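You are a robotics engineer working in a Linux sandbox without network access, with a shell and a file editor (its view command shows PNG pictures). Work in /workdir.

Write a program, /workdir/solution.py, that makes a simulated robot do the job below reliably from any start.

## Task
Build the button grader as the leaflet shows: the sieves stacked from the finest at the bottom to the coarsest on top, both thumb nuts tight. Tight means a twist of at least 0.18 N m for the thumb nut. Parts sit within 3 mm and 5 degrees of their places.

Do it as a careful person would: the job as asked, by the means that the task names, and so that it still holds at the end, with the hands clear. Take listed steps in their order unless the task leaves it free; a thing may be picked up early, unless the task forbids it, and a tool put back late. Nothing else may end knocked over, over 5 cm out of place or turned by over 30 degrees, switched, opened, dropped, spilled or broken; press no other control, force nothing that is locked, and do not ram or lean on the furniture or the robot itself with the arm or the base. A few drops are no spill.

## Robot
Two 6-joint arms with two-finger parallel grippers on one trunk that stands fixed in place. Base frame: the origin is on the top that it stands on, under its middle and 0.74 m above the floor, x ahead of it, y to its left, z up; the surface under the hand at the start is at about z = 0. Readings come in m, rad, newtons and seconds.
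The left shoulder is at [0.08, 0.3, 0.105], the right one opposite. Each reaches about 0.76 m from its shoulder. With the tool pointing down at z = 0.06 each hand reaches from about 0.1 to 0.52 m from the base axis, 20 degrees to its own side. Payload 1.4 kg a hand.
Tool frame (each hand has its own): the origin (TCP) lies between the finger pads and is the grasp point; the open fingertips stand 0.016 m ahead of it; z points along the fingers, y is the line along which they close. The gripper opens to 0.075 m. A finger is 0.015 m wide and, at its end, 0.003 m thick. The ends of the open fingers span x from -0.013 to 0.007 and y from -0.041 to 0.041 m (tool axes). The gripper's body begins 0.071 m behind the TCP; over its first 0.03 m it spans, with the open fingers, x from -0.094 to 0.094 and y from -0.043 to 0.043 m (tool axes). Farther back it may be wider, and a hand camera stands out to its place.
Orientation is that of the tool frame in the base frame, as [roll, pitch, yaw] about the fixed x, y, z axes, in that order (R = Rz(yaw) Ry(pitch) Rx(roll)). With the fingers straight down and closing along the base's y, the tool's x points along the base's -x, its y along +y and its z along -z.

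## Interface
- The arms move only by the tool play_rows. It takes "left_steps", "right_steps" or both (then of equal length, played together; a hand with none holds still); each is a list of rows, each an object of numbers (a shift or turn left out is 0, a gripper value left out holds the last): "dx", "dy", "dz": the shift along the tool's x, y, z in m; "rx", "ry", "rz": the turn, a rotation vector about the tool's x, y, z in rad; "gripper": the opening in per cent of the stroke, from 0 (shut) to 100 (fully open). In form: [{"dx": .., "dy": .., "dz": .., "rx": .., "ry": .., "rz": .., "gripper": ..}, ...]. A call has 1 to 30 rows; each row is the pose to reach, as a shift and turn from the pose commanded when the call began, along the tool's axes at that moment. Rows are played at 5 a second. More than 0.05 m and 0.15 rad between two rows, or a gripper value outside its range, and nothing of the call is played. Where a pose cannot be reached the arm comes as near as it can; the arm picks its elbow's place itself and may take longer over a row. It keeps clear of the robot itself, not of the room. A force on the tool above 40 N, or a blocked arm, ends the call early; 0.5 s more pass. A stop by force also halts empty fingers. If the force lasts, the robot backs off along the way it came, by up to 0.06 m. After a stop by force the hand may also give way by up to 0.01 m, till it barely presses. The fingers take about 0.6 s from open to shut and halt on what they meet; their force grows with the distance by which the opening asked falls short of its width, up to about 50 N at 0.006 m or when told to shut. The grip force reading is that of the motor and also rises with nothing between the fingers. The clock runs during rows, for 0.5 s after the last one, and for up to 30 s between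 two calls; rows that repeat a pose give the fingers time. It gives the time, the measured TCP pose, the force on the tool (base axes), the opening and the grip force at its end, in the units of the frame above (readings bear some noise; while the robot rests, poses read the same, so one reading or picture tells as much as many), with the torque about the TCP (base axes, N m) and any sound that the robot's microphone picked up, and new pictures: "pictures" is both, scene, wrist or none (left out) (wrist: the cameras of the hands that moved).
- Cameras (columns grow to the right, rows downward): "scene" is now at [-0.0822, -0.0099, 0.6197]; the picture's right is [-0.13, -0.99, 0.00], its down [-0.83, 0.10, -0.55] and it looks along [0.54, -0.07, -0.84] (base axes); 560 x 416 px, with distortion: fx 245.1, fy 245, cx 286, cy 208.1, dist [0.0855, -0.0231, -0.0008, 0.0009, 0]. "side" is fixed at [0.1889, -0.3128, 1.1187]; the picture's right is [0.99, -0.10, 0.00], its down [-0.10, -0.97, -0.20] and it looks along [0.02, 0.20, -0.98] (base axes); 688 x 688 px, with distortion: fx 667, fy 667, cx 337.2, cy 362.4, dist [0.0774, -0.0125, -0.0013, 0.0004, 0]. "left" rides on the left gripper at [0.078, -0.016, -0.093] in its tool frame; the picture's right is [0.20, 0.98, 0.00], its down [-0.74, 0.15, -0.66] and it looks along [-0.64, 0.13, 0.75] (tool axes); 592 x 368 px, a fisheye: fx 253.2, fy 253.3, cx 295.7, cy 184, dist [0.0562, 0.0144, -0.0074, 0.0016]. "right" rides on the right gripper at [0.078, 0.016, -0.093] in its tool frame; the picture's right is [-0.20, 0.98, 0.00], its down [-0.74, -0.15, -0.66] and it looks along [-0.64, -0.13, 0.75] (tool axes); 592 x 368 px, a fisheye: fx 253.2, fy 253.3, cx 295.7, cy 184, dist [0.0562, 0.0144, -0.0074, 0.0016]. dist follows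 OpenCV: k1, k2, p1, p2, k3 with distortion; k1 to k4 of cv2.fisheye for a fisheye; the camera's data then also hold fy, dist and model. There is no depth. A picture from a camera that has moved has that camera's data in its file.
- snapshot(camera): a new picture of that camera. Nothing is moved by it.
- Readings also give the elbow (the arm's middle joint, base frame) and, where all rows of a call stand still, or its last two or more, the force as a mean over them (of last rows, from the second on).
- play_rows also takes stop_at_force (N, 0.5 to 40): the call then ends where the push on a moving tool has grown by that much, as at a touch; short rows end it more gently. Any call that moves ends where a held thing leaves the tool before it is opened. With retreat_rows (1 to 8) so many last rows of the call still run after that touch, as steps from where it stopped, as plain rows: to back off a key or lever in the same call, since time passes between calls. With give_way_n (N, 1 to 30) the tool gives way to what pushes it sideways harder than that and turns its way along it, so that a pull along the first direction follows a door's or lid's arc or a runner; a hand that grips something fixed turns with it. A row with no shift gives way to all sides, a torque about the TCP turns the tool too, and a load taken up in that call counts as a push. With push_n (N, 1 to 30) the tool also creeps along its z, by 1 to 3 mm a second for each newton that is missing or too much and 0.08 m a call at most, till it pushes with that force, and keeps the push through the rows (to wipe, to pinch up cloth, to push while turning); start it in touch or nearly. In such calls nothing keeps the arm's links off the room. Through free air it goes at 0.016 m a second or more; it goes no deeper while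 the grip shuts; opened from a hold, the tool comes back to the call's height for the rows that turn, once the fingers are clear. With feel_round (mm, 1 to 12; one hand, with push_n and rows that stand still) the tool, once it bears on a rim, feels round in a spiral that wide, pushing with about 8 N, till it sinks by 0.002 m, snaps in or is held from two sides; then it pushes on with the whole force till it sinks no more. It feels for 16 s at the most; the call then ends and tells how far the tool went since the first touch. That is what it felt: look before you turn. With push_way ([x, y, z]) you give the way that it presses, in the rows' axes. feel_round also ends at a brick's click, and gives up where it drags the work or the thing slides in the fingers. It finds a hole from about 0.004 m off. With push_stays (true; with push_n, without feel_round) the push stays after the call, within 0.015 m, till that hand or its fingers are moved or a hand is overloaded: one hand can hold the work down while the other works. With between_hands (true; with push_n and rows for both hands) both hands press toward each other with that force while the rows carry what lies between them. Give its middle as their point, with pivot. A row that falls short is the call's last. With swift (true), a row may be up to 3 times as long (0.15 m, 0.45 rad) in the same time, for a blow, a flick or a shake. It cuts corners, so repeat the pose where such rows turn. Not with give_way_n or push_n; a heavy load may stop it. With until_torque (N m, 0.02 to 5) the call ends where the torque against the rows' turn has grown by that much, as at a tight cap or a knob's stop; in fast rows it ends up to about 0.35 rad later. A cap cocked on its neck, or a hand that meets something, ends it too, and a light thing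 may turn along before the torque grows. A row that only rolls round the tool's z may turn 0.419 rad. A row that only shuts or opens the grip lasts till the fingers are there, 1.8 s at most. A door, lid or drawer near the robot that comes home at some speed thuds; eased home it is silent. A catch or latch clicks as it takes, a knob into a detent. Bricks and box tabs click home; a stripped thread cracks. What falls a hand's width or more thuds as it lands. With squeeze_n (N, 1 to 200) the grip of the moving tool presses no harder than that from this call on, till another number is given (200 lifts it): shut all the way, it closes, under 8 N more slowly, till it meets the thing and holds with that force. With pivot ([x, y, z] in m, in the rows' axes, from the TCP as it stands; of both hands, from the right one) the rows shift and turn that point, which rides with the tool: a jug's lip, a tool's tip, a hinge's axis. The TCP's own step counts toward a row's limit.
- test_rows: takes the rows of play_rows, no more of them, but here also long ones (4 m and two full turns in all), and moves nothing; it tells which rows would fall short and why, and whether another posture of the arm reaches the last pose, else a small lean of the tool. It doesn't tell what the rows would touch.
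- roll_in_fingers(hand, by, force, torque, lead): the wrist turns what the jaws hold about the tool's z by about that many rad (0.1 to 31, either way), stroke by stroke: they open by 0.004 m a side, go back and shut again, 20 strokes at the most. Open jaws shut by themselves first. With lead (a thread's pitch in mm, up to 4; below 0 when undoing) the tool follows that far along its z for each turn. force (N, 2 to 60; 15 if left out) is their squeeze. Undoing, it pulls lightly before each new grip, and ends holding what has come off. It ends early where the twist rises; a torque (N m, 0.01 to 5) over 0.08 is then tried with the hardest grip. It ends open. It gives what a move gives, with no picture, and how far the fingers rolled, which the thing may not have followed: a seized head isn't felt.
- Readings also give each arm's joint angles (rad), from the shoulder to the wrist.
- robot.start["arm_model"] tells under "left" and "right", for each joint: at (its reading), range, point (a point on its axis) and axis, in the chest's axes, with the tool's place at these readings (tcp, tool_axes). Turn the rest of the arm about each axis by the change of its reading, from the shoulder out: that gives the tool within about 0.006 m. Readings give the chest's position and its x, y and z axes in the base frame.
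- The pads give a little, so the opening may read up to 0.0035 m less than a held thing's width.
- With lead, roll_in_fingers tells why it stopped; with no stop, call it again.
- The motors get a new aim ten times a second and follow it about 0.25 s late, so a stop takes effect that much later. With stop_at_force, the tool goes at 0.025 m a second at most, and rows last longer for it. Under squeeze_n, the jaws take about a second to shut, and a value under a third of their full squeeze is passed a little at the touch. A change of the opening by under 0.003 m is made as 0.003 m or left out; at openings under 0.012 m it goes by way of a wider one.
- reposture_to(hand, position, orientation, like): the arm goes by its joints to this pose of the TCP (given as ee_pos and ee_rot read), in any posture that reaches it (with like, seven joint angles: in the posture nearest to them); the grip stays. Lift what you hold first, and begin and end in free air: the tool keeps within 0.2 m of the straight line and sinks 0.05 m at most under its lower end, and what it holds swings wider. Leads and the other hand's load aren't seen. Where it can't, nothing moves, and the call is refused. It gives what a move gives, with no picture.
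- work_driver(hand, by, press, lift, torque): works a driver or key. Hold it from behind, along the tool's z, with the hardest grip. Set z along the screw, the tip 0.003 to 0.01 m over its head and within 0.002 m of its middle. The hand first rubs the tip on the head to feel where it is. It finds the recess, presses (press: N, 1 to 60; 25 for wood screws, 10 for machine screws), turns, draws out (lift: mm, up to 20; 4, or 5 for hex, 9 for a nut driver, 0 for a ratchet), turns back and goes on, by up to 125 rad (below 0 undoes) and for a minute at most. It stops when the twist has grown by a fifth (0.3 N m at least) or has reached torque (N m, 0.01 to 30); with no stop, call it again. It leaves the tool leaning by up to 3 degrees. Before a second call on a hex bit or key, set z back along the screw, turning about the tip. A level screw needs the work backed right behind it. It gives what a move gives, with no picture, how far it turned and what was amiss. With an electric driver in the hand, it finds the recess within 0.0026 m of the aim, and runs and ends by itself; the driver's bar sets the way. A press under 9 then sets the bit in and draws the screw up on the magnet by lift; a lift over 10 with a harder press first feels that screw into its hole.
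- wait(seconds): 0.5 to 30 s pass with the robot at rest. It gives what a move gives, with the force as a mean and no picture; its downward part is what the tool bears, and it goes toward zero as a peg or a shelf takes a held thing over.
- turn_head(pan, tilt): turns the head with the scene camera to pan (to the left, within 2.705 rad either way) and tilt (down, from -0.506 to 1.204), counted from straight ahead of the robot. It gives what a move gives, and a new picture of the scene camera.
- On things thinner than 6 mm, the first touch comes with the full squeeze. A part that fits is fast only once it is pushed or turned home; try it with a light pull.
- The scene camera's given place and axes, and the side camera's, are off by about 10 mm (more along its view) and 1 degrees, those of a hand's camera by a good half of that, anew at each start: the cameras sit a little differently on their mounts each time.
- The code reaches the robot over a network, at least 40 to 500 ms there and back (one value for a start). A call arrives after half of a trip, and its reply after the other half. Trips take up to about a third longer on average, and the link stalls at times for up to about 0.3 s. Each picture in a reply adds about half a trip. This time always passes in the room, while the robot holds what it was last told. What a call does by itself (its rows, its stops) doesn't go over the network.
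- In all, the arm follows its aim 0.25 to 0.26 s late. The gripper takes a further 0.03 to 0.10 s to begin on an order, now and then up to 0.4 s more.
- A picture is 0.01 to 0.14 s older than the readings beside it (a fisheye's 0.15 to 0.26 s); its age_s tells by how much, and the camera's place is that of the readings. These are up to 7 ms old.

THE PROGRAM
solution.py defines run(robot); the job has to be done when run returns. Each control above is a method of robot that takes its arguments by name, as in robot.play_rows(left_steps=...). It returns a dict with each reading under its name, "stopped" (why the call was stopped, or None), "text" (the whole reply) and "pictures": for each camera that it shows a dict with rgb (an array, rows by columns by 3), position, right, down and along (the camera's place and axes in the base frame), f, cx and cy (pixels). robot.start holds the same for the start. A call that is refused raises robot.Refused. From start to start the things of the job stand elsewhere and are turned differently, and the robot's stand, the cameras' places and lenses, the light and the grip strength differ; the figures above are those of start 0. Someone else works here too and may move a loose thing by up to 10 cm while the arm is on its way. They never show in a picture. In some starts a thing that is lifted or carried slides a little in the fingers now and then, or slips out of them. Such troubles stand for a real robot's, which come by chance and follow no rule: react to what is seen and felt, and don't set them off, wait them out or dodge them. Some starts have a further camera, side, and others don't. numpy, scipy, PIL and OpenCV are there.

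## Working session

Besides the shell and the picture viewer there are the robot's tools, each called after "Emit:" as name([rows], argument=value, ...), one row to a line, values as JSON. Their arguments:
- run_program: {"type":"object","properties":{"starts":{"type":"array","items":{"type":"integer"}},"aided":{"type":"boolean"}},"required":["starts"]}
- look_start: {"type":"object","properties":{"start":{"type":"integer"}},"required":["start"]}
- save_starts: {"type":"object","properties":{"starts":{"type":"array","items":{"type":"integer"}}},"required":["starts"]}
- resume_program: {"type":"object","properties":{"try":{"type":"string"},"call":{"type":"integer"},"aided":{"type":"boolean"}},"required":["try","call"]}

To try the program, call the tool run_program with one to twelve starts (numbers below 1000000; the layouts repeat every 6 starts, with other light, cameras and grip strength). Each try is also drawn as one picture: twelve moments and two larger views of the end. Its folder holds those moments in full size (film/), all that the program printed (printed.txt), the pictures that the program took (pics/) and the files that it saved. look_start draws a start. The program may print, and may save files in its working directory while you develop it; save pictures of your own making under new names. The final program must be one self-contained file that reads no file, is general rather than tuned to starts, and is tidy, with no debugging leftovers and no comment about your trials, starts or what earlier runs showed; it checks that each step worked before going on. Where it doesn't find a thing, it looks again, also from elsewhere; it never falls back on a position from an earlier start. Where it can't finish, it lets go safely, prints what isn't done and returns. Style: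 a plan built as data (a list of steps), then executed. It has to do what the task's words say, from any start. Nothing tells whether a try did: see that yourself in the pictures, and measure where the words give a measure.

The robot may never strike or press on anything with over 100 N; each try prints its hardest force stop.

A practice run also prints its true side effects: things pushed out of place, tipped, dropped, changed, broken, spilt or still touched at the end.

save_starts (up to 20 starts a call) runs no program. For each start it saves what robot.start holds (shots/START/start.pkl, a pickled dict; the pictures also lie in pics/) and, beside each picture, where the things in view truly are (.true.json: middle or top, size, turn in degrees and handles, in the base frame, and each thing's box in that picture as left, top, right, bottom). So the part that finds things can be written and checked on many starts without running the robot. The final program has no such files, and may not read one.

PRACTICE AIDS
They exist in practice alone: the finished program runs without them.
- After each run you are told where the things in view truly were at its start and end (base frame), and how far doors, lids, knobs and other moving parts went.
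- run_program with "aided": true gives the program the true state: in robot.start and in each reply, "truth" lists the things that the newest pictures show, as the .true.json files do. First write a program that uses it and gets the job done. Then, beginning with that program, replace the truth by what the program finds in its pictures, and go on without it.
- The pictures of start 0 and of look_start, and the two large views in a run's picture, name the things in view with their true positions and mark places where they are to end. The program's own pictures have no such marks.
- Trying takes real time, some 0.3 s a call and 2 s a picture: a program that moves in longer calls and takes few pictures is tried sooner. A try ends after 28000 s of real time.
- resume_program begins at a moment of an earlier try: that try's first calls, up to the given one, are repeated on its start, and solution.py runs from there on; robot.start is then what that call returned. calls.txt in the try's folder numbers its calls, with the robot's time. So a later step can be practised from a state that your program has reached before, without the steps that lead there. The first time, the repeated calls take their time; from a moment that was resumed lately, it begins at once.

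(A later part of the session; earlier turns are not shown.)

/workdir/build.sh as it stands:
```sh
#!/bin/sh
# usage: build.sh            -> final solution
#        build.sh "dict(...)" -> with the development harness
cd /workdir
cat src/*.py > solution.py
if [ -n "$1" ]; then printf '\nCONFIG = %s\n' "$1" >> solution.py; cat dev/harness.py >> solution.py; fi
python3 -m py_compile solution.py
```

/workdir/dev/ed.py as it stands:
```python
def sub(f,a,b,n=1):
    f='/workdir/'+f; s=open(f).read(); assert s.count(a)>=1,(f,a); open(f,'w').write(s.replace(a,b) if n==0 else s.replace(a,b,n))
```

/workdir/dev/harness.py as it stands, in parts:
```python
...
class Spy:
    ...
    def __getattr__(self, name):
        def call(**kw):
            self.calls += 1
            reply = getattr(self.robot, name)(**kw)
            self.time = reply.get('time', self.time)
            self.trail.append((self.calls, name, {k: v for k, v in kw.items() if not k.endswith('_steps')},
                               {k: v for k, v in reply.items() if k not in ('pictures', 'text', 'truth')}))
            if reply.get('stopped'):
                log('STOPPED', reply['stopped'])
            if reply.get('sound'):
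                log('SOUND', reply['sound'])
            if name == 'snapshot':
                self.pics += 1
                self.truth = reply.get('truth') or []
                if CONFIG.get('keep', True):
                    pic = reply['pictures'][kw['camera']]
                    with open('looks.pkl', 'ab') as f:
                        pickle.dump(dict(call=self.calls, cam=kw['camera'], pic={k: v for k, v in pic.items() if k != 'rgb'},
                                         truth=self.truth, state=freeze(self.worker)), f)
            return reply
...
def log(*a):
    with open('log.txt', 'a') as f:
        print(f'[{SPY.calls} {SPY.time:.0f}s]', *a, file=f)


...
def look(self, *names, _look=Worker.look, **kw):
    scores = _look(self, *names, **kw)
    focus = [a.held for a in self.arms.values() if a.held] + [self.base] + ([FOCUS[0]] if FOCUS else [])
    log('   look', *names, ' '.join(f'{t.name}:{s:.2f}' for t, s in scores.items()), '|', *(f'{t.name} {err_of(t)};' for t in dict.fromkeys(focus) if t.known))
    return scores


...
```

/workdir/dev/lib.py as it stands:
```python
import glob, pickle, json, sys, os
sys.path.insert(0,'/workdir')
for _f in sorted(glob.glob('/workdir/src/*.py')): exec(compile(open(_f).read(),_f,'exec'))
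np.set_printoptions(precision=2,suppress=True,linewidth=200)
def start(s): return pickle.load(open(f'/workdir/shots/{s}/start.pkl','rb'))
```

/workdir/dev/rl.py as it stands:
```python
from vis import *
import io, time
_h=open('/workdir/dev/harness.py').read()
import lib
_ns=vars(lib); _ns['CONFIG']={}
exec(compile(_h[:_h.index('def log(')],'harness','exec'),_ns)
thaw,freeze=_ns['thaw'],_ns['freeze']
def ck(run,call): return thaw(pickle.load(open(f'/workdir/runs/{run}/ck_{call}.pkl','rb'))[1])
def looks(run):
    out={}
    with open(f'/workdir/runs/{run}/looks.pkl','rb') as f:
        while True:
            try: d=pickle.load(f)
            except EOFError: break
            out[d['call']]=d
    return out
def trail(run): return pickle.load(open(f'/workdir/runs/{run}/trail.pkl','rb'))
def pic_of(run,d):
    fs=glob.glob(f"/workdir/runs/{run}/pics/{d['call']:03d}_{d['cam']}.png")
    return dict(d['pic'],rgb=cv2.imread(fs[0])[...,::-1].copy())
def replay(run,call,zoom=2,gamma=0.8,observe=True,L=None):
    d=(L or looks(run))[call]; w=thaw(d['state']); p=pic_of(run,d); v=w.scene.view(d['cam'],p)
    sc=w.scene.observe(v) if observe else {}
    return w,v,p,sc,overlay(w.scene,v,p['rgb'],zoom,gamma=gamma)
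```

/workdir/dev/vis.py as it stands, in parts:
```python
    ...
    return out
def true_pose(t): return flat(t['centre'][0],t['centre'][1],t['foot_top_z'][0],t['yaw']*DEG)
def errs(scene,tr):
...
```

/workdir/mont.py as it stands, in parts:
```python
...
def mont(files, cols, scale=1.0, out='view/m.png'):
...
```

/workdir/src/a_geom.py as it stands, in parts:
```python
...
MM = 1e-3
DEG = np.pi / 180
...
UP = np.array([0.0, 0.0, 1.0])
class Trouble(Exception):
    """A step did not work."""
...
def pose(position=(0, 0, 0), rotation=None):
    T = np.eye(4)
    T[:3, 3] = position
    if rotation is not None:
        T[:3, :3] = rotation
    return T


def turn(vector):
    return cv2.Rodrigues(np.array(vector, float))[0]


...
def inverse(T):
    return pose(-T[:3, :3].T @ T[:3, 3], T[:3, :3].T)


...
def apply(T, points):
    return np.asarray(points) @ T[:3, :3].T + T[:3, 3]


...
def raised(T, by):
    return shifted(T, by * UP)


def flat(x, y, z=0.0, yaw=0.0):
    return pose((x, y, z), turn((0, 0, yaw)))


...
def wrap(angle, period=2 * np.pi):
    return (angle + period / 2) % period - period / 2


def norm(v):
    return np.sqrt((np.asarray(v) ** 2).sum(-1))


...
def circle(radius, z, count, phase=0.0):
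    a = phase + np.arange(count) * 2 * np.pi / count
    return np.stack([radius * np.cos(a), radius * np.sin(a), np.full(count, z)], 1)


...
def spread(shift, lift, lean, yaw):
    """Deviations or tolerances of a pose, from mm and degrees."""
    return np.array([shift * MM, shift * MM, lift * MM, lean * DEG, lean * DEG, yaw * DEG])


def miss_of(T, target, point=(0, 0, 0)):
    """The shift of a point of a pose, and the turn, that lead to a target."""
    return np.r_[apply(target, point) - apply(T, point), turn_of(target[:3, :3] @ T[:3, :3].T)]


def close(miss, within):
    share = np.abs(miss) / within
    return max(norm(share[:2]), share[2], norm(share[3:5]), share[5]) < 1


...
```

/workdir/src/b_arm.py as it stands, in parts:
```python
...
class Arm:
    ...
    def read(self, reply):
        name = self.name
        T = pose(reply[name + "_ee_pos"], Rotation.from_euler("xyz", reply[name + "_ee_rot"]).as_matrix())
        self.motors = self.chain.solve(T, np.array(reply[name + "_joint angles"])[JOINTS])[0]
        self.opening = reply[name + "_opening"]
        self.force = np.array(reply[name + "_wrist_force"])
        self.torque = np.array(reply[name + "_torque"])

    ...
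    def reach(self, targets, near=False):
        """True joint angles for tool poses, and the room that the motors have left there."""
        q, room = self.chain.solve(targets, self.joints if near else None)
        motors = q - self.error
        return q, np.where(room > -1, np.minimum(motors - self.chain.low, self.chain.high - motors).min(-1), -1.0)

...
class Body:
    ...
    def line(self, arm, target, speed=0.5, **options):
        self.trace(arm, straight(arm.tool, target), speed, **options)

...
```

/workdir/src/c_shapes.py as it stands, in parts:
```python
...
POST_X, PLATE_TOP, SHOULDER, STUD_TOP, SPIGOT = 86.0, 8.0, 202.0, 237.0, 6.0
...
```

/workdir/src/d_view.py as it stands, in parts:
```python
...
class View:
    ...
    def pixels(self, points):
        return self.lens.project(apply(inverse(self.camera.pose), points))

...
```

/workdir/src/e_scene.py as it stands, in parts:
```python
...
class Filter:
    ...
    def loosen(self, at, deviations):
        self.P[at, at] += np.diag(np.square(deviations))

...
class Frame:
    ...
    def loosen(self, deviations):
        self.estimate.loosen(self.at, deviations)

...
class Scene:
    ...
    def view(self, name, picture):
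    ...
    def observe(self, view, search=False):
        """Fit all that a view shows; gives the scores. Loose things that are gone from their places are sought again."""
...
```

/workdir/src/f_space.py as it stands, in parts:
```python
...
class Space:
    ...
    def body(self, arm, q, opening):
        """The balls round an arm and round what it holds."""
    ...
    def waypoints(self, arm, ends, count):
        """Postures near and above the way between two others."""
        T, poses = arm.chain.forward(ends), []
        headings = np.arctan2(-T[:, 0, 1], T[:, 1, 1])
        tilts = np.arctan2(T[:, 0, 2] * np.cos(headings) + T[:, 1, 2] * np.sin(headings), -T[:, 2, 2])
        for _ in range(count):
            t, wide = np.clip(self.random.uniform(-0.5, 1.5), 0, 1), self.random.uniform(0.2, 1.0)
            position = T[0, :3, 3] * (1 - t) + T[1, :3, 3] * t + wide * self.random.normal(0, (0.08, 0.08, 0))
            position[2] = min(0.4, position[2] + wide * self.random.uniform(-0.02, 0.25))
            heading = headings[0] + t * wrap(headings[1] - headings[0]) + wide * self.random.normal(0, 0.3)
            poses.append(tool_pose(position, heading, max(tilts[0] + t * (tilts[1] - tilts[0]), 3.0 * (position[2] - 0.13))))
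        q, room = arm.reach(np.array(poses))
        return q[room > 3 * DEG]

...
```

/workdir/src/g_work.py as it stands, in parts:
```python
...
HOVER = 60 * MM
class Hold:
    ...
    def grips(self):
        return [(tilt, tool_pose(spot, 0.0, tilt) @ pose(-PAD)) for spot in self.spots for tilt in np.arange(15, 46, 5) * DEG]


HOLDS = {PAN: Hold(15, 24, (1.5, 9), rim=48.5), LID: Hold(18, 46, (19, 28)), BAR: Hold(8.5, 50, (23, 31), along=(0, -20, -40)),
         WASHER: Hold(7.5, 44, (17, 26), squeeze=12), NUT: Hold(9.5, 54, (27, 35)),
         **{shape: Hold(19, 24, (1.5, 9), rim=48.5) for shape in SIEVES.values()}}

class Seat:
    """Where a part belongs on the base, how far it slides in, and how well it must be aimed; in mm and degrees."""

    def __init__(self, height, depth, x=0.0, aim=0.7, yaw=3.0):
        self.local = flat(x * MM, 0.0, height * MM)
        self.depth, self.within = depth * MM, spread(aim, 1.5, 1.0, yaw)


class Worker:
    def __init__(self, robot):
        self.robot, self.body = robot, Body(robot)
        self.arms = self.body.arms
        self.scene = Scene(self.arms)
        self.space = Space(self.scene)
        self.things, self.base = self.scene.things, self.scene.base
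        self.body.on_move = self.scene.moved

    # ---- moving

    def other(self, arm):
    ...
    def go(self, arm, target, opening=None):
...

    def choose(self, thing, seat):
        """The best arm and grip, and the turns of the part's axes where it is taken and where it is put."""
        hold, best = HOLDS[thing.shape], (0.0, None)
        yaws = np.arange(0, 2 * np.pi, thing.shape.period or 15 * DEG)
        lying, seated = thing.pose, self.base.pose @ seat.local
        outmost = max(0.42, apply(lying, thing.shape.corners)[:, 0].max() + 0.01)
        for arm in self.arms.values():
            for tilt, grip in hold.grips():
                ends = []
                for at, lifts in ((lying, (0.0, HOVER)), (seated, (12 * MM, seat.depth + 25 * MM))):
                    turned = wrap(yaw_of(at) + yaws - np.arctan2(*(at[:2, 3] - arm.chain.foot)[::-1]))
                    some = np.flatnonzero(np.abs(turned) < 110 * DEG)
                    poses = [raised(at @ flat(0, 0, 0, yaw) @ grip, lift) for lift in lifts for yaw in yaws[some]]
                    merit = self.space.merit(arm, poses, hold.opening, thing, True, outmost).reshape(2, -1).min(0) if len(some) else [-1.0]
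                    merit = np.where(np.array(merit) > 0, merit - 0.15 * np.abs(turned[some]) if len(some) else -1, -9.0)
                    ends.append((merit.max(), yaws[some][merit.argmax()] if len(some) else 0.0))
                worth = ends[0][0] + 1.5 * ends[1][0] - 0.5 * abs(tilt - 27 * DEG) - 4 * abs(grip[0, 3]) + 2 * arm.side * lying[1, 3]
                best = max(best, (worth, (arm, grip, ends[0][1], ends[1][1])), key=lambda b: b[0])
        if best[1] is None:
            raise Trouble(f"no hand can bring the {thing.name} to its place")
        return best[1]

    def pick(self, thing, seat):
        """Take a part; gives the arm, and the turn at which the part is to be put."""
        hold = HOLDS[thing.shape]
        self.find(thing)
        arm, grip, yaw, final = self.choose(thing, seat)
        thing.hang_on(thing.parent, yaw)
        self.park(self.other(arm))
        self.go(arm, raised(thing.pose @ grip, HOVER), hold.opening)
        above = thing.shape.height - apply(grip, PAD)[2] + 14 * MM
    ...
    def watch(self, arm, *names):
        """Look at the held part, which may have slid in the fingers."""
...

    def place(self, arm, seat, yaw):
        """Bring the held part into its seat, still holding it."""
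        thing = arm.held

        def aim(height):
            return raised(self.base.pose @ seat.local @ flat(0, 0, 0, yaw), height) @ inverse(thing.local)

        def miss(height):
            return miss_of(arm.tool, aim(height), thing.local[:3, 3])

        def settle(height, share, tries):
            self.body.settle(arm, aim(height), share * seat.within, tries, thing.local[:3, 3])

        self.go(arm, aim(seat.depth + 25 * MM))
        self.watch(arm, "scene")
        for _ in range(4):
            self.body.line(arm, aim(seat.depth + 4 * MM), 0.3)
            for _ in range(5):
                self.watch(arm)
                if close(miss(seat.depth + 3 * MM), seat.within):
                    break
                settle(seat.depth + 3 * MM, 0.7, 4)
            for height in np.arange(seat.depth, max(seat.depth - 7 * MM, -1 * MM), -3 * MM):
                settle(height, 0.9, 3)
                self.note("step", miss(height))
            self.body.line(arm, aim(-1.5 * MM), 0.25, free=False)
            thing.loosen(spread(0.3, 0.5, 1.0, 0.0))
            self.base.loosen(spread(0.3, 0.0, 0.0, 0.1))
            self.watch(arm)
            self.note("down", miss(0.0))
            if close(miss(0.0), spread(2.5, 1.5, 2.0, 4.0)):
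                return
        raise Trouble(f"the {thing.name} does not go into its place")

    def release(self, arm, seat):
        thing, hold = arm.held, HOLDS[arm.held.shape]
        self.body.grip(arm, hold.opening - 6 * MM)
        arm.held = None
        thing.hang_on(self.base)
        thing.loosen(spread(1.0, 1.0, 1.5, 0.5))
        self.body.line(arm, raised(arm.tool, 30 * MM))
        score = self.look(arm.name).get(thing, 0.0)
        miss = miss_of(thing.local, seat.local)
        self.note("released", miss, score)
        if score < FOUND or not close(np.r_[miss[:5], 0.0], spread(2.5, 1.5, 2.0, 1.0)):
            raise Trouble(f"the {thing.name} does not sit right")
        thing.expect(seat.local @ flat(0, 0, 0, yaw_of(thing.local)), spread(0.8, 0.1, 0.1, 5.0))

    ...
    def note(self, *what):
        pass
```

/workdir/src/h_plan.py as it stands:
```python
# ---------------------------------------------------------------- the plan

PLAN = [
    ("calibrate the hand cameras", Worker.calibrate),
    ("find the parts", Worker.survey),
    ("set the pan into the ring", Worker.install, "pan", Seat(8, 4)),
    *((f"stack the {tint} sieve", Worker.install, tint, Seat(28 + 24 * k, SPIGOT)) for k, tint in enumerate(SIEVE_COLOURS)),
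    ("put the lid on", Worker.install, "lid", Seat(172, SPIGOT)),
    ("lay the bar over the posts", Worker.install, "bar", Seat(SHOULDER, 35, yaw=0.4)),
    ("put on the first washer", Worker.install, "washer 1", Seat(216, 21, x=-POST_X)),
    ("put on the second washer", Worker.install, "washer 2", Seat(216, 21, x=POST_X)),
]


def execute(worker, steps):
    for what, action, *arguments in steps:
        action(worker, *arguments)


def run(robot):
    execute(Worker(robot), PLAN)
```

```bash
cd /workdir/dev; cat > sh.py <<'EOF'
from rl import *
run=sys.argv[1]; L=looks(run); ims=[]
z=float(os.environ.get('Z',1.6))
for c in map(int,sys.argv[2:]):
    w,v,p,sc,im=replay(run,c,zoom=z,L=L); cv2.putText(im,str(c),(10,30),0,1,(0,255,255),2); ims.append(im)
    held=[a.held for a in w.arms.values() if a.held]
    print(c,{t.name:round(s,2) for t,s in sc.items()})
    for t in L[c]['truth']:
        if any(norm(np.array(t['centre'])-h.pose[:3,3])<0.03 for h in held): print('   ',t['name'],t['centre'],t['tilt'],t['foot_top_z'],'est',held[0].pose[:3,3]*1000)
mont(ims,int(os.environ.get('C',2)),1.0,'/workdir/view/m.png')
EOF
python3 sh.py 013_start0 53 78 92 160
```

```text
53 {'green': 0.0, 'red': 0.0, 'bar': 0.0, 'pan': 0.0}Traceback (most recent call last):
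  File "/workdir/dev/sh.py", line 5, in <module>
    w,v,p,sc,im=replay(run,c,zoom=z,L=L); cv2.putText(im,str(c),(10,30),0,1,(0,255,255),2); ims.append(im)
                ~~~~~~^^^^^^^^^^^^^^^^^^
  File "/workdir/dev/rl.py", line 22, in replay
    d=(L or looks(run))[call]; w=thaw(d['state']); p=pic_of(run,d); v=w.scene.view(d['cam'],p)
                                                     ~~~~~~^^^^^^^
  File "/workdir/dev/rl.py", line 20, in pic_of
    return dict(d['pic'],rgb=cv2.imread(fs[0])[...,::-1].copy())
                                        ~~^^^
IndexError: list index out of range
```

View /workdir/view/m.png

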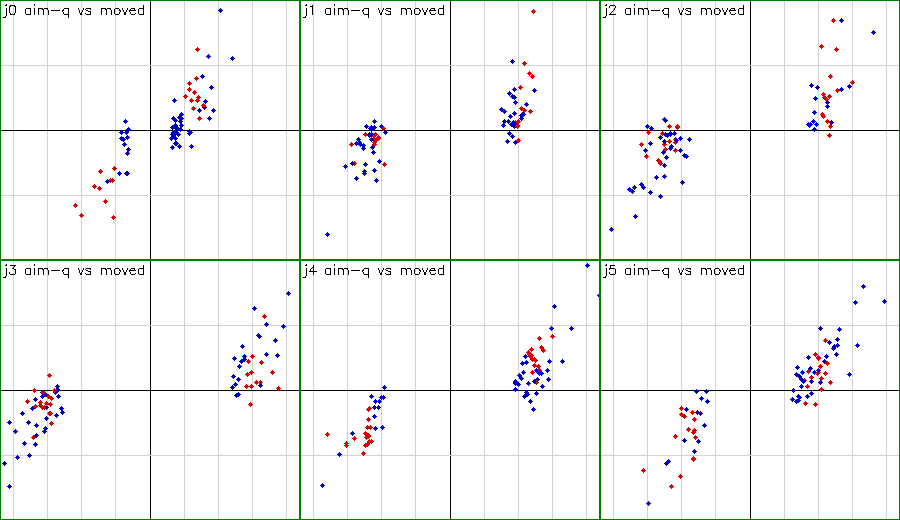

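```bash
cd /workdir; ls runs/013_start0/pics | grep png | tr '\n' ' '; grep -n snapshot runs/013_start0/calls.txt | tr '\n' ';' | cut -c1-600
```

```text
000_left.png 000_right.png 000_scene.png 000_side.png 007_left.png 012_left.png 020_right.png 025_right.png 026_scene.png 028_scene.png 032_left.png 038_right.png 042_left.png 046_right.png 050_left.png 053_right.png 059_right.png 063_right.png 068_right.png 076_right.png 081_right.png 082_scene.png 085_right.png 092_right.png 098_right.png 105_right.png 115_right.png 118_right.png 125_right.png 132_right.png 142_right.png 146_right.png 152_right.png 163_right.png 166_right.png 171_right.png 176_right.png 181_right.png 191_right.png 6:6 10.7 s snapshot;10:10 15.9 s snapshot;16:16 26.9 s snapshot;20:20 32.4 s snapshot;23:23 35.8 s snapshot;26:26 45.0 s snapshot;30:30 56.8 s snapshot;33:33 61.6 s snapshot;36:36 68.4 s snapshot;39:39 73.2 s snapshot;42:42 78.2 s snapshot;46:46 87.5 s snapshot;49:49 91.4 s snapshot;53:53 96.8 s snapshot;60:60 108.0 s snapshot;63:63 116.4 s snapshot;64:64 117.0 s snapshot;67:67 120.8 s snapshot;73:73 129.5 s snapshot;78:78 136.4 s snapshot;84:84 145.0 s snapshot;92:92 156.7 s snapshot;95:95 160.3 s snapshot;101:101 169.0 s snapshot;107:107 177.7 s snapshot;116:116 191.2 s snapshot;119:119 194.
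```

```bash
cd /workdir/dev; python3 - <<'EOF'
from ed import sub
sub('dev/harness.py',"truth=self.truth, state","png=cv2.imencode('.png', pic['rgb'][..., ::-1])[1], truth=self.truth, state")
sub('dev/rl.py','''    fs=glob''','''    if 'png' in d: return dict(d['pic'],rgb=cv2.imdecode(d['png'],1)[...,::-1].copy())
    fs=[f for f in sorted(glob.glob(f'/workdir/runs/{run}/pics/*.png')) if '/000_' not in f and '026_scene' not in f]
    return dict(d['pic'],rgb=cv2.imread(fs[sorted(looks(run)).index(d['call'])])[...,::-1].copy())
    fs=glob''')
EOF
python3 sh.py 013_start0 53 78 92 160
```

```text
53 {'base': np.float64(0.68), 'green': np.float64(0.91), 'blue': np.float64(0.98), 'red': np.float64(0.93), 'bar': np.float64(0.92), 'pan': np.float64(0.72)}
78 {'base': np.float64(0.64), 'white': np.float64(0.6), 'orange': np.float64(0.86), 'bar': np.float64(0.87), 'pan': np.float64(0.86)}
    catch pan [0.27, -0.057, 0.029] 1 [0.015, 0.043] est [270.9 -54.9  14.1]
92 {'base': np.float64(0.74), 'white': np.float64(0.47), 'orange': np.float64(0.9), 'bar': np.float64(0.62), 'pan': np.float64(0.81)}
    catch pan [0.272, -0.056, 0.027] 1 [0.012, 0.041] est [273.4 -54.4  12.0]
160 {'base': np.float64(0.79), 'white': np.float64(0.51), 'orange': np.float64(0.92), 'bar': np.float64(0.56), 'pan': np.float64(0.72)}
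    catch pan [0.271, -0.057, 0.024] 3 [0.008, 0.041] est [271.6 -56.4  12.1]
```

View /workdir/view/m.png

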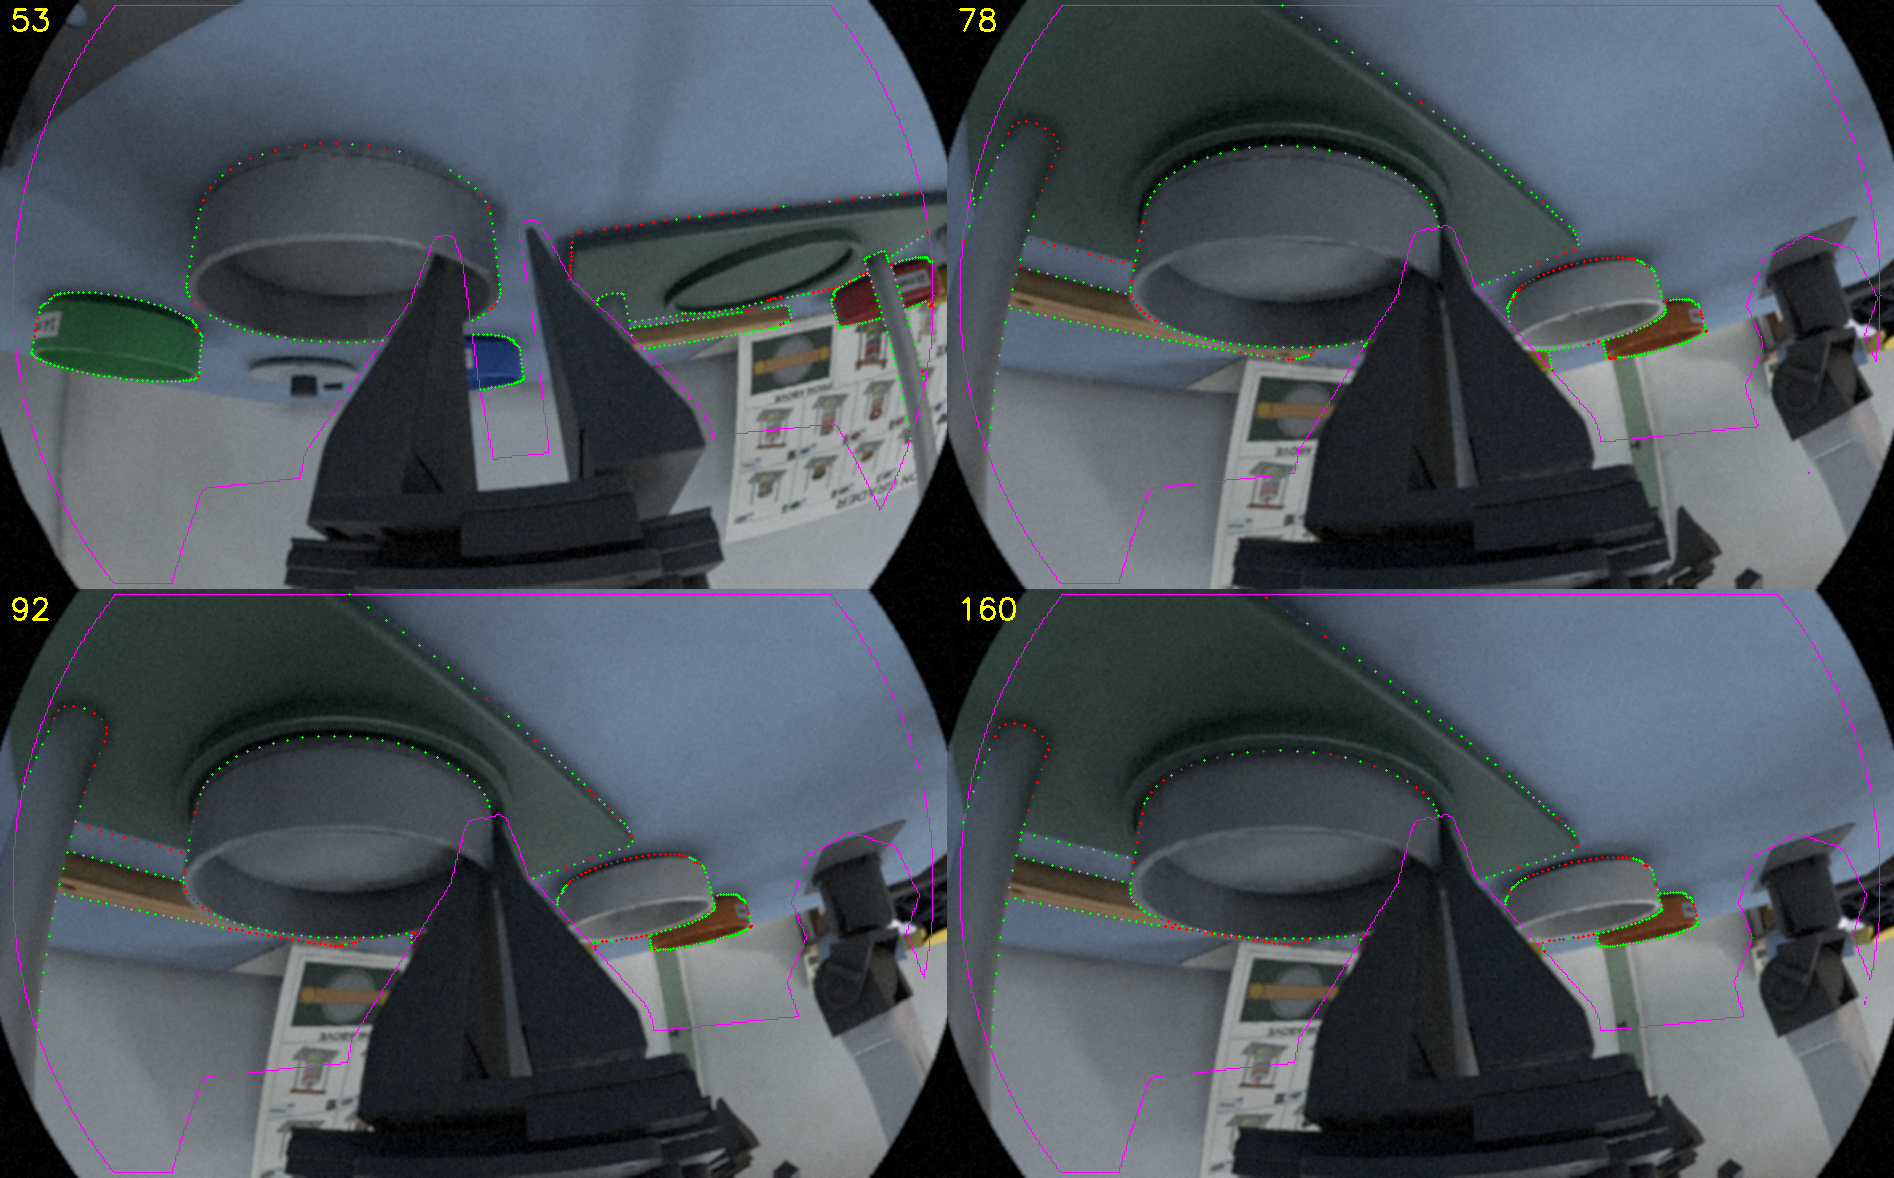

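```bash
cd /workdir/dev; python3 - <<'EOF'
from rl import *
run='013_start0'; L=looks(run); ims=[]
for c in (26,30,46,63,78,92):
    d=L[c]; w=thaw(d['state']); p=pic_of(run,d); v=w.scene.view(d['cam'],p); w.scene.observe(v)
    ctr=v.pixels(apply(w.base.pose,[0,0,0.012]))
    ring=v.pixels(apply(w.base.pose,circle(0.06,0.012,40))); R=np.ptp(ring,axis=0).max()/2+6
    Z=300/R; x0,y0=ctr-R
    M=np.array([[Z,0,-x0*Z],[0,Z,-y0*Z]])
    im=cv2.warpAffine((255*np.clip(p['rgb'][...,::-1]/255*2.0,0,1)**0.8).astype(np.uint8),M,(600,600),flags=cv2.INTER_CUBIC)
    for r,z,col in ((51.5,12,(0,0,255)),(54.5,12,(0,255,255)),(54.5,8,(255,0,255))):
        for q in v.pixels(apply(w.base.pose,circle(r*MM,z*MM,36))): cv2.circle(im,tuple(np.round((q-(x0,y0))*Z).astype(int).tolist()),1,col,-1)
    ims.append(im)
mont(ims,3,1.0,'/workdir/view/m.png')
EOF
```

```text
(no output)
```

View /workdir/view/m.png

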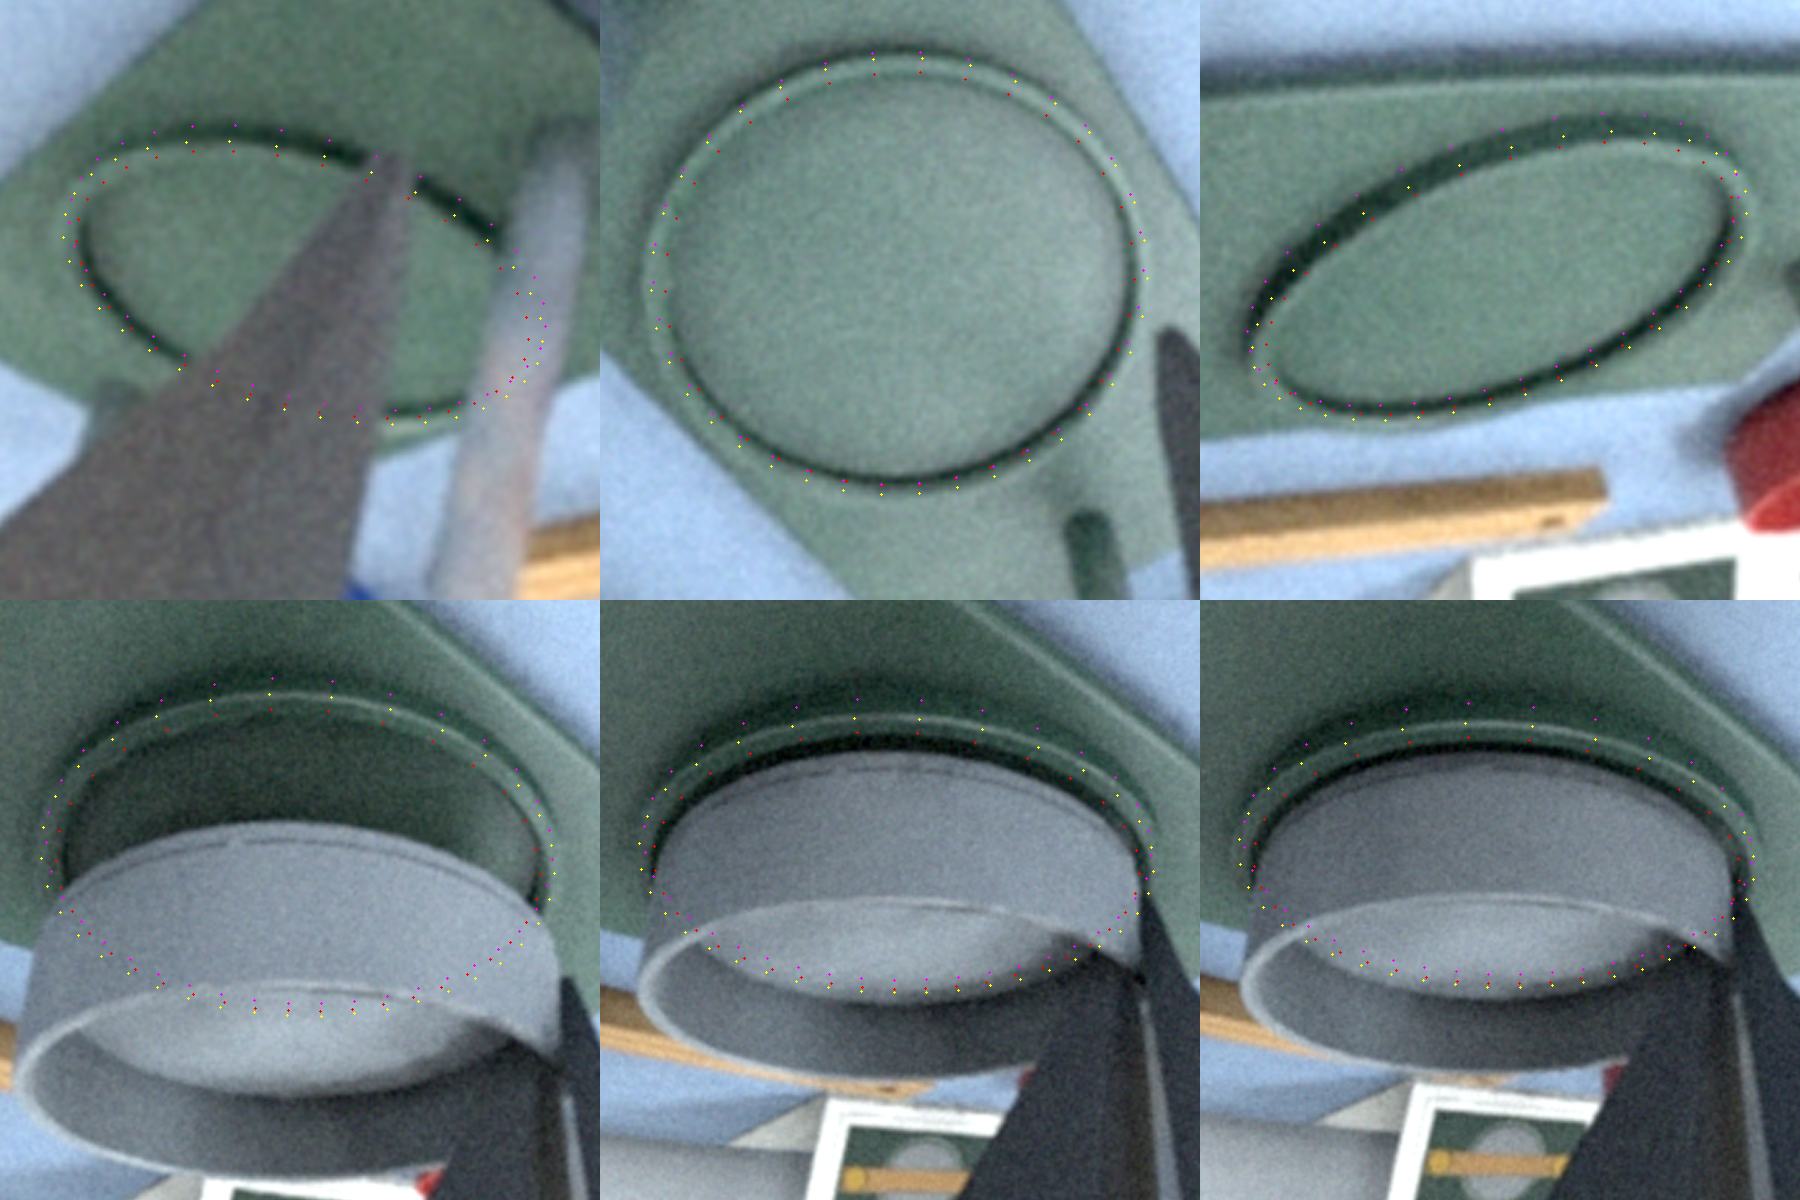

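```bash
cd /workdir/dev; python3 - <<'EOF'
from ed import sub
s=open('/workdir/src/g_work.py').read()
a=s.index('    def place(self'); b=s.index('    def release(self')
s=s[:a]+'''    def place(self, arm, seat, yaw):
        """Bring the held part into its seat, low edge first, and keep hold of it."""
        thing = arm.held
        way = seat.way(inverse(thing.local))
        edge = seat.edge * way

        def aim(*stage):
            return self.base.pose @ seat.at(yaw, way, *stage) @ inverse(thing.local)

        def miss(*stage):
            return miss_of(arm.tool, aim(*stage), apply(thing.local, edge))

        self.go(arm, aim(*seat.stages[0]))
        self.watch(arm, "scene")
        for _ in range(4):
            self.body.line(arm, aim(*seat.stages[1]), 0.3)
            for _ in range(5):
                self.watch(arm)
                self.note("hover", miss(*seat.stages[1]))
                if close(miss(*seat.stages[1]), seat.within):
                    break
                self.body.settle(arm, aim(*seat.stages[1]), 0.7 * seat.within, 4, apply(thing.local, edge))
            for stage in seat.stages[2:]:
                self.body.line(arm, aim(*stage), 0.15, free=False)
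                self.note("stage", miss(*stage), arm.force)
            thing.loosen(spread(1.0, 1.0, 3.0, 0.0))
            self.base.loosen(spread(0.7, 0.0, 0.0, 0.3))
            self.watch(arm)
            rest = miss_of(thing.pose, self.base.pose @ seat.at(yaw, way))
            self.note("down", rest)
            if close(rest, spread(2.5, 1.5, 2.0, 4.0)):
                return
        raise Trouble(f"the {thing.name} does not go into its place")

'''+s[b:]
a=s.index('class Seat'); b=s.index('class Worker')
s=s[:a]+'''class Seat:
    """Where a part belongs on the base, how far it slides in, and the radius of its edge that leads; in mm."""

    def __init__(self, height, depth, edge=0.0, x=0.0, aim=1.2, yaw=3.0):
        self.local = flat(x * MM, 0.0, height * MM)
        self.depth, self.edge, self.within = depth * MM, edge * MM, spread(aim, 2.0, 1.2, yaw)
        self.stages = [(depth + 22, 6, 2.5), (depth + 4, 6, 2.5), (depth - 4, 6, 2.5), (depth - 4, 6, -2), (-1, 0, -2), (-2, 0, 0)]

    def way(self, grip):
        return np.array([0.0, np.sign(grip[1, 3]), 0.0]) if abs(grip[1, 3]) > 0.02 else np.array([-1.0, 0.0, 0.0])

    def at(self, yaw, way, height=0.0, lean=0.0, back=0.0):
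        """The part with its leading edge at a height, leaning that way, and drawn back from it; in mm and degrees."""
        edge = self.edge * way
        return (self.local @ flat(0, 0, 0, yaw) @ pose(edge + (height * UP - back * way) * MM, turn(lean * DEG * np.cross(UP, way)))
                @ pose(-edge))


'''+s[b:]
a=s.index('    def choose(self'); b=s.index('    def pick(self')
s=s[:a]+'''    def best_turn(self, arm, thing, poses_at, outmost):
        """The merit and the best turn of a part's axes, given the tool poses needed for each turn."""
        yaws = np.arange(0, 2 * np.pi, thing.shape.period or 15 * DEG)
        poses = np.array([poses_at(yaw) for yaw in yaws])
        T = poses[:, 0]
        turned = wrap(np.arctan2(-T[:, 0, 1], T[:, 1, 1]) - np.arctan2(*(T[:, :2, 3] - arm.chain.foot).T[::-1]))
        merit, some = np.full(len(yaws), -9.0), np.abs(turned) < 110 * DEG
        found = self.space.merit(arm, poses[some].reshape(-1, 4, 4), HOLDS[thing.shape].opening, thing, True, outmost)
        found = found.reshape(some.sum(), poses.shape[1]).min(1)
        merit[some] = np.where(found > 0, found - 0.15 * np.abs(turned[some]), -9.0)
        return merit.max(), yaws[merit.argmax()]

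    def choose(self, thing, seat):
        """The best arm and grip, and the turns of the part's axes where it is taken and where it is put."""
        best, lying, base = (0.0, None), thing.pose, self.base.pose
        outmost = max(0.42, apply(lying, thing.shape.corners)[:, 0].max() + 0.01)
        for arm in self.arms.values():
            for tilt, grip in HOLDS[thing.shape].grips():
                stages = (seat.stages[0], seat.stages[2], (12,))
                take, first = self.best_turn(arm, thing, lambda yaw: [
                    raised(lying @ flat(0, 0, 0, yaw) @ grip, lift) for lift in (0.0, HOVER)], outmost)
                put, last = self.best_turn(arm, thing, lambda yaw: [
                    raised(base @ seat.at(yaw, seat.way(grip), *stage) @ grip, 10 * MM * (stage is stages[1])) for stage in stages], outmost)
                worth = take + 1.5 * put - 0.5 * abs(tilt - 27 * DEG) - 4 * abs(grip[0, 3]) + 2 * arm.side * lying[1, 3]
                best = max(best, (worth, (arm, grip, first, last)), key=lambda b: b[0])
        if best[1] is None:
            raise Trouble(f"no hand can bring the {thing.name} to its place")
        return best[1]

'''+s[b:]
open('/workdir/src/g_work.py','w').write(s)
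sub('src/h_plan.py','Seat(8, 4)','Seat(8, 4, 50)')
sub('src/h_plan.py','24 * k, SPIGOT)','24 * k, SPIGOT, 45.7)')
sub('src/h_plan.py','172, SPIGOT)','172, SPIGOT, 45.7)')
sub('src/f_space.py','''        q, room = arm.reach(np.array(poses))
        merit, able''','''        if not len(poses):
            return np.zeros(0)
        q, room = arm.reach(np.array(poses))
        merit, able''')
EOF
cd ..; ./build.sh "dict(last=6,resume=('013_start0',42))"; cat > lg.sh <<'EOF'
#!/bin/sh
# lg.sh RUN [from,to] : condensed log
sed -n "${2:-1,\$}p" /workdir/runs/$1/log.txt | sed -E 's/ +/ /g' | cut -c1-${W:-260}
EOF
chmod +x lg.sh; python3 - <<'EOF'
import sys; sys.path.insert(0,'/workdir/dev')
from ed import sub
sub('dev/harness.py',"""' '.join(f'{t.name}:{s:.2f}' for t, s in scores.items())""","""' '.join(f'{t.name}:{s:.2f}' for t, s in scores.items() if t in focus or s < 0.6)""")
EOF
./build.sh "dict(last=6,resume=('013_start0',42))"
```

```text
(no output)
```

Emit:
resume_program(try="013_start0", call=42, aided=true)

```text
start 0: the program ran to its end; ended at 230 s after 98 calls; force stops 0; side effects: grader pan is still touched; picture: runs/014_start0/film.png
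truly, at the start (base frame, m): grader base middle [0.27, -0.057, 0.118], turned -90.0 degrees; catch pan middle [0.182, -0.241, 0.013], turned -84.0 degrees; sieve middle [0.368, 0.26, 0.015], turned -117.0 degrees; sieve middle [0.212, -0.414, 0.015], turned -89.0 degrees; sieve middle [0.233, 0.13, 0.015], turned -99.0 degrees; sieve middle [0.381, -0.248, 0.015], turned -93.0 degrees; sieve middle [0.214, 0.289, 0.015], turned -74.0 degrees; sieve middle [0.368, 0.13, 0.015], turned -72.0 degrees; grader lid middle [0.383, -0.391, 0.014], turned -82.0 degrees; clamp bar middle [0.41, -0.058, 0.007], turned -95.0 degrees; rubber washer middle [0.391, 0.391, 0.005], turned -82.0 degrees; rubber washer middle [0.48, -0.417, 0.005], turned -75.0 degrees; thumb nut middle [0.273, 0.393, 0.009], turned -114.0 degrees; thumb nut middle [0.231, -0.505, 0.009], turned -110.0 degrees; leaflet middle [0.569, 0.242, 0.133], turned -88.0 degrees
truly, at the end (base frame, m): grader base middle [0.27, -0.057, 0.118], turned -90.0 degrees; catch pan middle [0.271, -0.057, 0.026], turned -26.0 degrees; sieve middle [0.368, 0.26, 0.015], turned -117.0 degrees; sieve middle [0.212, -0.414, 0.015], turned -89.0 degrees; sieve middle [0.233, 0.13, 0.015], turned -99.0 degrees; sieve middle [0.381, -0.248, 0.015], turned -93.0 degrees; sieve middle [0.214, 0.289, 0.015], turned -74.0 degrees; sieve middle [0.368, 0.13, 0.015], turned -72.0 degrees; grader lid middle [0.383, -0.391, 0.014], turned -82.0 degrees; clamp bar middle [0.41, -0.058, 0.007], turned -95.0 degrees; rubber washer middle [0.391, 0.391, 0.005], turned -82.0 degrees; rubber washer middle [0.48, -0.417, 0.005], turned -75.0 degrees; thumb nut middle [0.273, 0.393, 0.009], turned -114.0 degrees; thumb nut middle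 [0.231, -0.505, 0.009], turned -110.0 degrees; leaflet middle [0.569, 0.242, 0.133], turned -88.0 degrees
[42] STEP 2 set the pan into the ring t=0 pics=0 cpu=0
[140] Traceback (most recent call last):
  File "solution.py", line 1587, in run
    execute(worker, steps_from(worker, first, CONFIG.get('last')))
    ~~~~~~~^^^^^^^^^^^^^^^^^^^^^^^^^^^^^^^^^^^^^^^^^^^^^^^^^^^^^^^
  File "solution.py", line 1443, in execute
    action(worker, *arguments)
    ~~~~~~^^^^^^^^^^^^^^^^^^^^
  File "solution.py", line 1420, in install
    self.place(arm, seat, yaw)
    ~~~~~~~~~~^^^^^^^^^^^^^^^^
  File "solution.py", line 1402, in place
    raise Trouble(f"the {thing.name} does not go into its place")
<run_path>.Trouble: the pan does not go into its place
```

```bash
cd /workdir; ./lg.sh 014_start0
```

```text
[42 0s] STEP 2 set the pan into the ring t=0 pics=0 cpu=0
[46 87s] look right base:0.68 lid:0.00 pan:0.59 | base [1.4 1.5 0.7] tilt 0.2/0 yaw 1.2; pan [ 2.1 0.7 -0.4] tilt 0.1/0;
[49 91s] look right base:0.65 white:0.60 pan:0.65 washer 1:0.00 | base [1.3 1.6 0.7] tilt 0.2/0 yaw 1.2; pan [ 2.2 0.6 -0.4] tilt 0.1/0;
[53 97s] look right base:0.70 pan:0.65 | base [1.2 1.6 0.7] tilt 0.2/0 yaw 1.2; pan [ 2.5 0.3 -0.4] tilt 0.1/0;
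[58 105s] look right base:0.72 pan:0.85 | pan [ 5.9 -0.5 -1.5] tilt 1.7/1; base [1.2 1.6 0.8] tilt 0.2/0 yaw 1.2;
[62 112s] look right scene base:0.87 pan:0.77 | pan [ 1.6 2.5 -2.5] tilt 6.1/6; base [1.4 1.8 0.7] tilt 0.2/0 yaw 1.2;
[65 116s] look right base:0.60 white:0.48 pan:0.78 | pan [ 1.2 2.7 -1.9] tilt 6.2/6; base [1.4 1.8 0.7] tilt 0.2/0 yaw 1.1;
[65 116s] hover [-4.0 0.5 -0.6 0.2 0.1 0.6]
[71 125s] look right base:0.68 white:0.48 pan:0.75 | pan [ 0.7 2.8 -2.2] tilt 5.5/6; base [1.5 1.8 0.7] tilt 0.2/0 yaw 1.1;
[71 125s] hover [ 0.0 -1.0 0.1 0.0 -0.6 -0.2]
[72 128s] stage [-3.4 2.0 1.4 0.3 0.6 0.5] [1.9 0.7 3.1]
[73 129s] stage [-2.3 0.7 0.4 0.3 0.5 -0.4] [ 0.7 -1.6 -4.6]
[74 132s] stage [-1.4 -0.4 -1.0 -0.1 -0.0 0.5] [-4.7 -3.2 -0.7]
[75 134s] stage [ 1.2 -1.4 -1.6 -0.3 -0.4 -0.2] [-3.6 1.3 4.5]
[77 135s] look right base:0.77 white:0.55 pan:0.74 | pan [1.4 3.4 0.3] tilt 2.9/1; base [1.8 1.7 0.7] tilt 0.2/0 yaw 0.9;
[77 135s] down [ 0.9 -0.9 -2.1 2.1 -2.2 -0.5]
[80 139s] look right base:0.70 white:0.59 pan:0.66 | pan [0.7 3.0 0.7] tilt 6.6/8; base [2.2 1.8 0.7] tilt 0.2/0 yaw 0.8;
[80 139s] hover [-4.1 4.1 4.2 0.3 0.6 0.8]
[86 148s] look right base:0.72 white:0.52 pan:0.77 | pan [0.9 2.9 0.8] tilt 5.5/7; base [2.4 1.9 0.7] tilt 0.1/0 yaw 0.8;
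[86 148s] hover [ 2.7 1.9 2.1 -0.5 -0.3 -0.5]
[92 157s] look right base:0.71 white:0.53 pan:0.78 | pan [1.2 3.3 0.8] tilt 6.3/8; base [2.6 1.9 0.7] tilt 0.1/0 yaw 0.8;
[92 157s] hover [-0.8 1.5 0.9 -0.5 0.6 -0.5]
[98 165s] look right base:0.75 white:0.58 pan:0.76 | pan [1.5 3.5 1.3] tilt 6.5/8; base [2.7 1.9 0.7] tilt 0.1/0 yaw 0.8;
[98 165s] hover [-0.3 0.7 0.4 -0.4 0.7 -2.2]
[99 168s] stage [-3.6 0.9 -2.5 0.2 1.2 -0.5] [-0.9 -5.9 3.6]
[100 170s] stage [-6.3 2.2 -2.2 0.4 1.5 0.0] [-0.3 -8.1 4.3]
[101 173s] stage [-6.2 0.0 -3.8 0.1 1.2 1.2] [-3.9 -5.5 1.9]
[102 175s] stage [-2.6 -1.2 -4.2 -0.2 0.5 0.2] [-4.8 -3.1 11.4]
[104 176s] look right base:0.79 white:0.46 pan:0.63 | pan [1.6 4.5 0.9] tilt 1.8/5; base [2.7 2.3 0.7] tilt 0.1/0 yaw 0.9;
[104 176s] down [-4.4 -1.1 -5.7 -0.4 1.7 0.3]
[107 180s] look right base:0.74 white:0.59 pan:0.28 | pan [2.5 4.3 3.0] tilt 6.7/8; base [3.3 2.4 0.7] tilt 0.1/0 yaw 0.8;
[109 182s] look right base:0.69 white:0.51 pan:0.75 | pan [ 6.0 5.1 -0.9] tilt 5.8/8; base [3.4 2.4 0.7] tilt 0.1/0 yaw 0.8;
[109 182s] hover [-2.7 2.2 6.3 0.1 -0.1 -0.2]
[115 191s] look right base:0.70 white:0.54 pan:0.68 | pan [ 5.7 5.3 -0.8] tilt 5.3/7; base [3.5 2.4 0.7] tilt 0.1/0 yaw 0.8;
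[115 191s] hover [ 1.0 -1.6 -1.4 -1.1 -0.2 -1.1]
[121 200s] look right base:0.71 white:0.58 pan:0.67 | pan [ 5.2 5.7 -0.7] tilt 5.4/7; base [3.6 2.6 0.7] tilt 0.1/0 yaw 0.8;
[121 200s] hover [ 0.2 -0.3 0.6 -0.6 -0.2 -0.4]
[122 202s] stage [-1.3 1.2 -2.1 0.2 0.5 -0.1] [ 1.4 -0.5 3.2]
[123 203s] stage [-3.5 0.8 -0.5 0.0 0.5 0.1] [ 1.7 -1.4 3.3]
[124 206s] stage [-5.0 -1.9 -4.1 -0.6 1.0 1.0] [-1.1 1.6 -5.5]
[125 208s] stage [ 0.5 -3.4 -3.0 -0.5 0.1 -0.3] [-1.0 0.9 3.3]
[127 209s] look right base:0.71 white:0.50 bar:0.59 pan:0.61 | pan [ 6.4 5.2 -0.2] tilt 1.2/2; base [3.5 1.6 0.7] tilt 0.2/0 yaw 0.7;
[127 209s] down [-0.9 -3.2 -2.6 0.7 -0.9 -0.7]
[130 214s] look right base:0.73 pan:0.64 | pan [5.7 3.4 0.4] tilt 6.0/9; base [3.8 2.0 0.7] tilt 0.2/0 yaw 0.7;
[130 214s] hover [-1.4 3.2 3.1 0.3 0.0 0.3]
[134 219s] look right base:0.80 white:0.57 pan:0.64 | pan [6.0 3.4 0.4] tilt 5.2/8; base [3.9 2.2 0.7] tilt 0.2/0 yaw 0.8;
[134 219s] hover [ 1.0 0.1 0.4 -0.6 -0.4 -0.9]
[135 221s] stage [-2.1 -1.0 -2.8 -0.2 0.4 -0.1] [ 1.6 -0.9 4.5]
[136 223s] stage [-3.8 -0.7 -3.0 -0.2 1.0 0.4] [ 1.8 -0.2 5.4]
[137 226s] stage [-5.4 -0.7 -4.1 -0.3 1.5 0.7] [-1.3 0.3 7.2]
[138 228s] stage [-2.9 -1.9 -4.7 -0.6 0.9 0.1] [-3.1 -1.3 8.7]
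[140 229s] look right base:0.77 white:0.58 pan:0.66 | pan [5.7 4.8 0.2] tilt 1.7/4; base [3.8 2.8 0.7] tilt 0.2/0 yaw 0.8;
[140 229s] down [-3.3 -2.2 -5.0 -1.5 0.7 0.0]
[140 229s] Traceback (most recent call last):
 File "solution.py", line 1587, in run
 execute(worker, steps_from(worker, first, CONFIG.get('last')))
 ~~~~~~~^^^^^^^^^^^^^^^^^^^^^^^^^^^^^^^^^^^^^^^^^^^^^^^^^^^^^^^
 File "solution.py", line 1443, in execute
 action(worker, *arguments)
 ~~~~~~^^^^^^^^^^^^^^^^^^^^
 File "solution.py", line 1420, in install
 self.place(arm, seat, yaw)
 ~~~~~~~~~~^^^^^^^^^^^^^^^^
 File "solution.py", line 1402, in place
 raise Trouble(f"the {thing.name} does not go into its place")
<run_path>.Trouble: the pan does not go into its place
```

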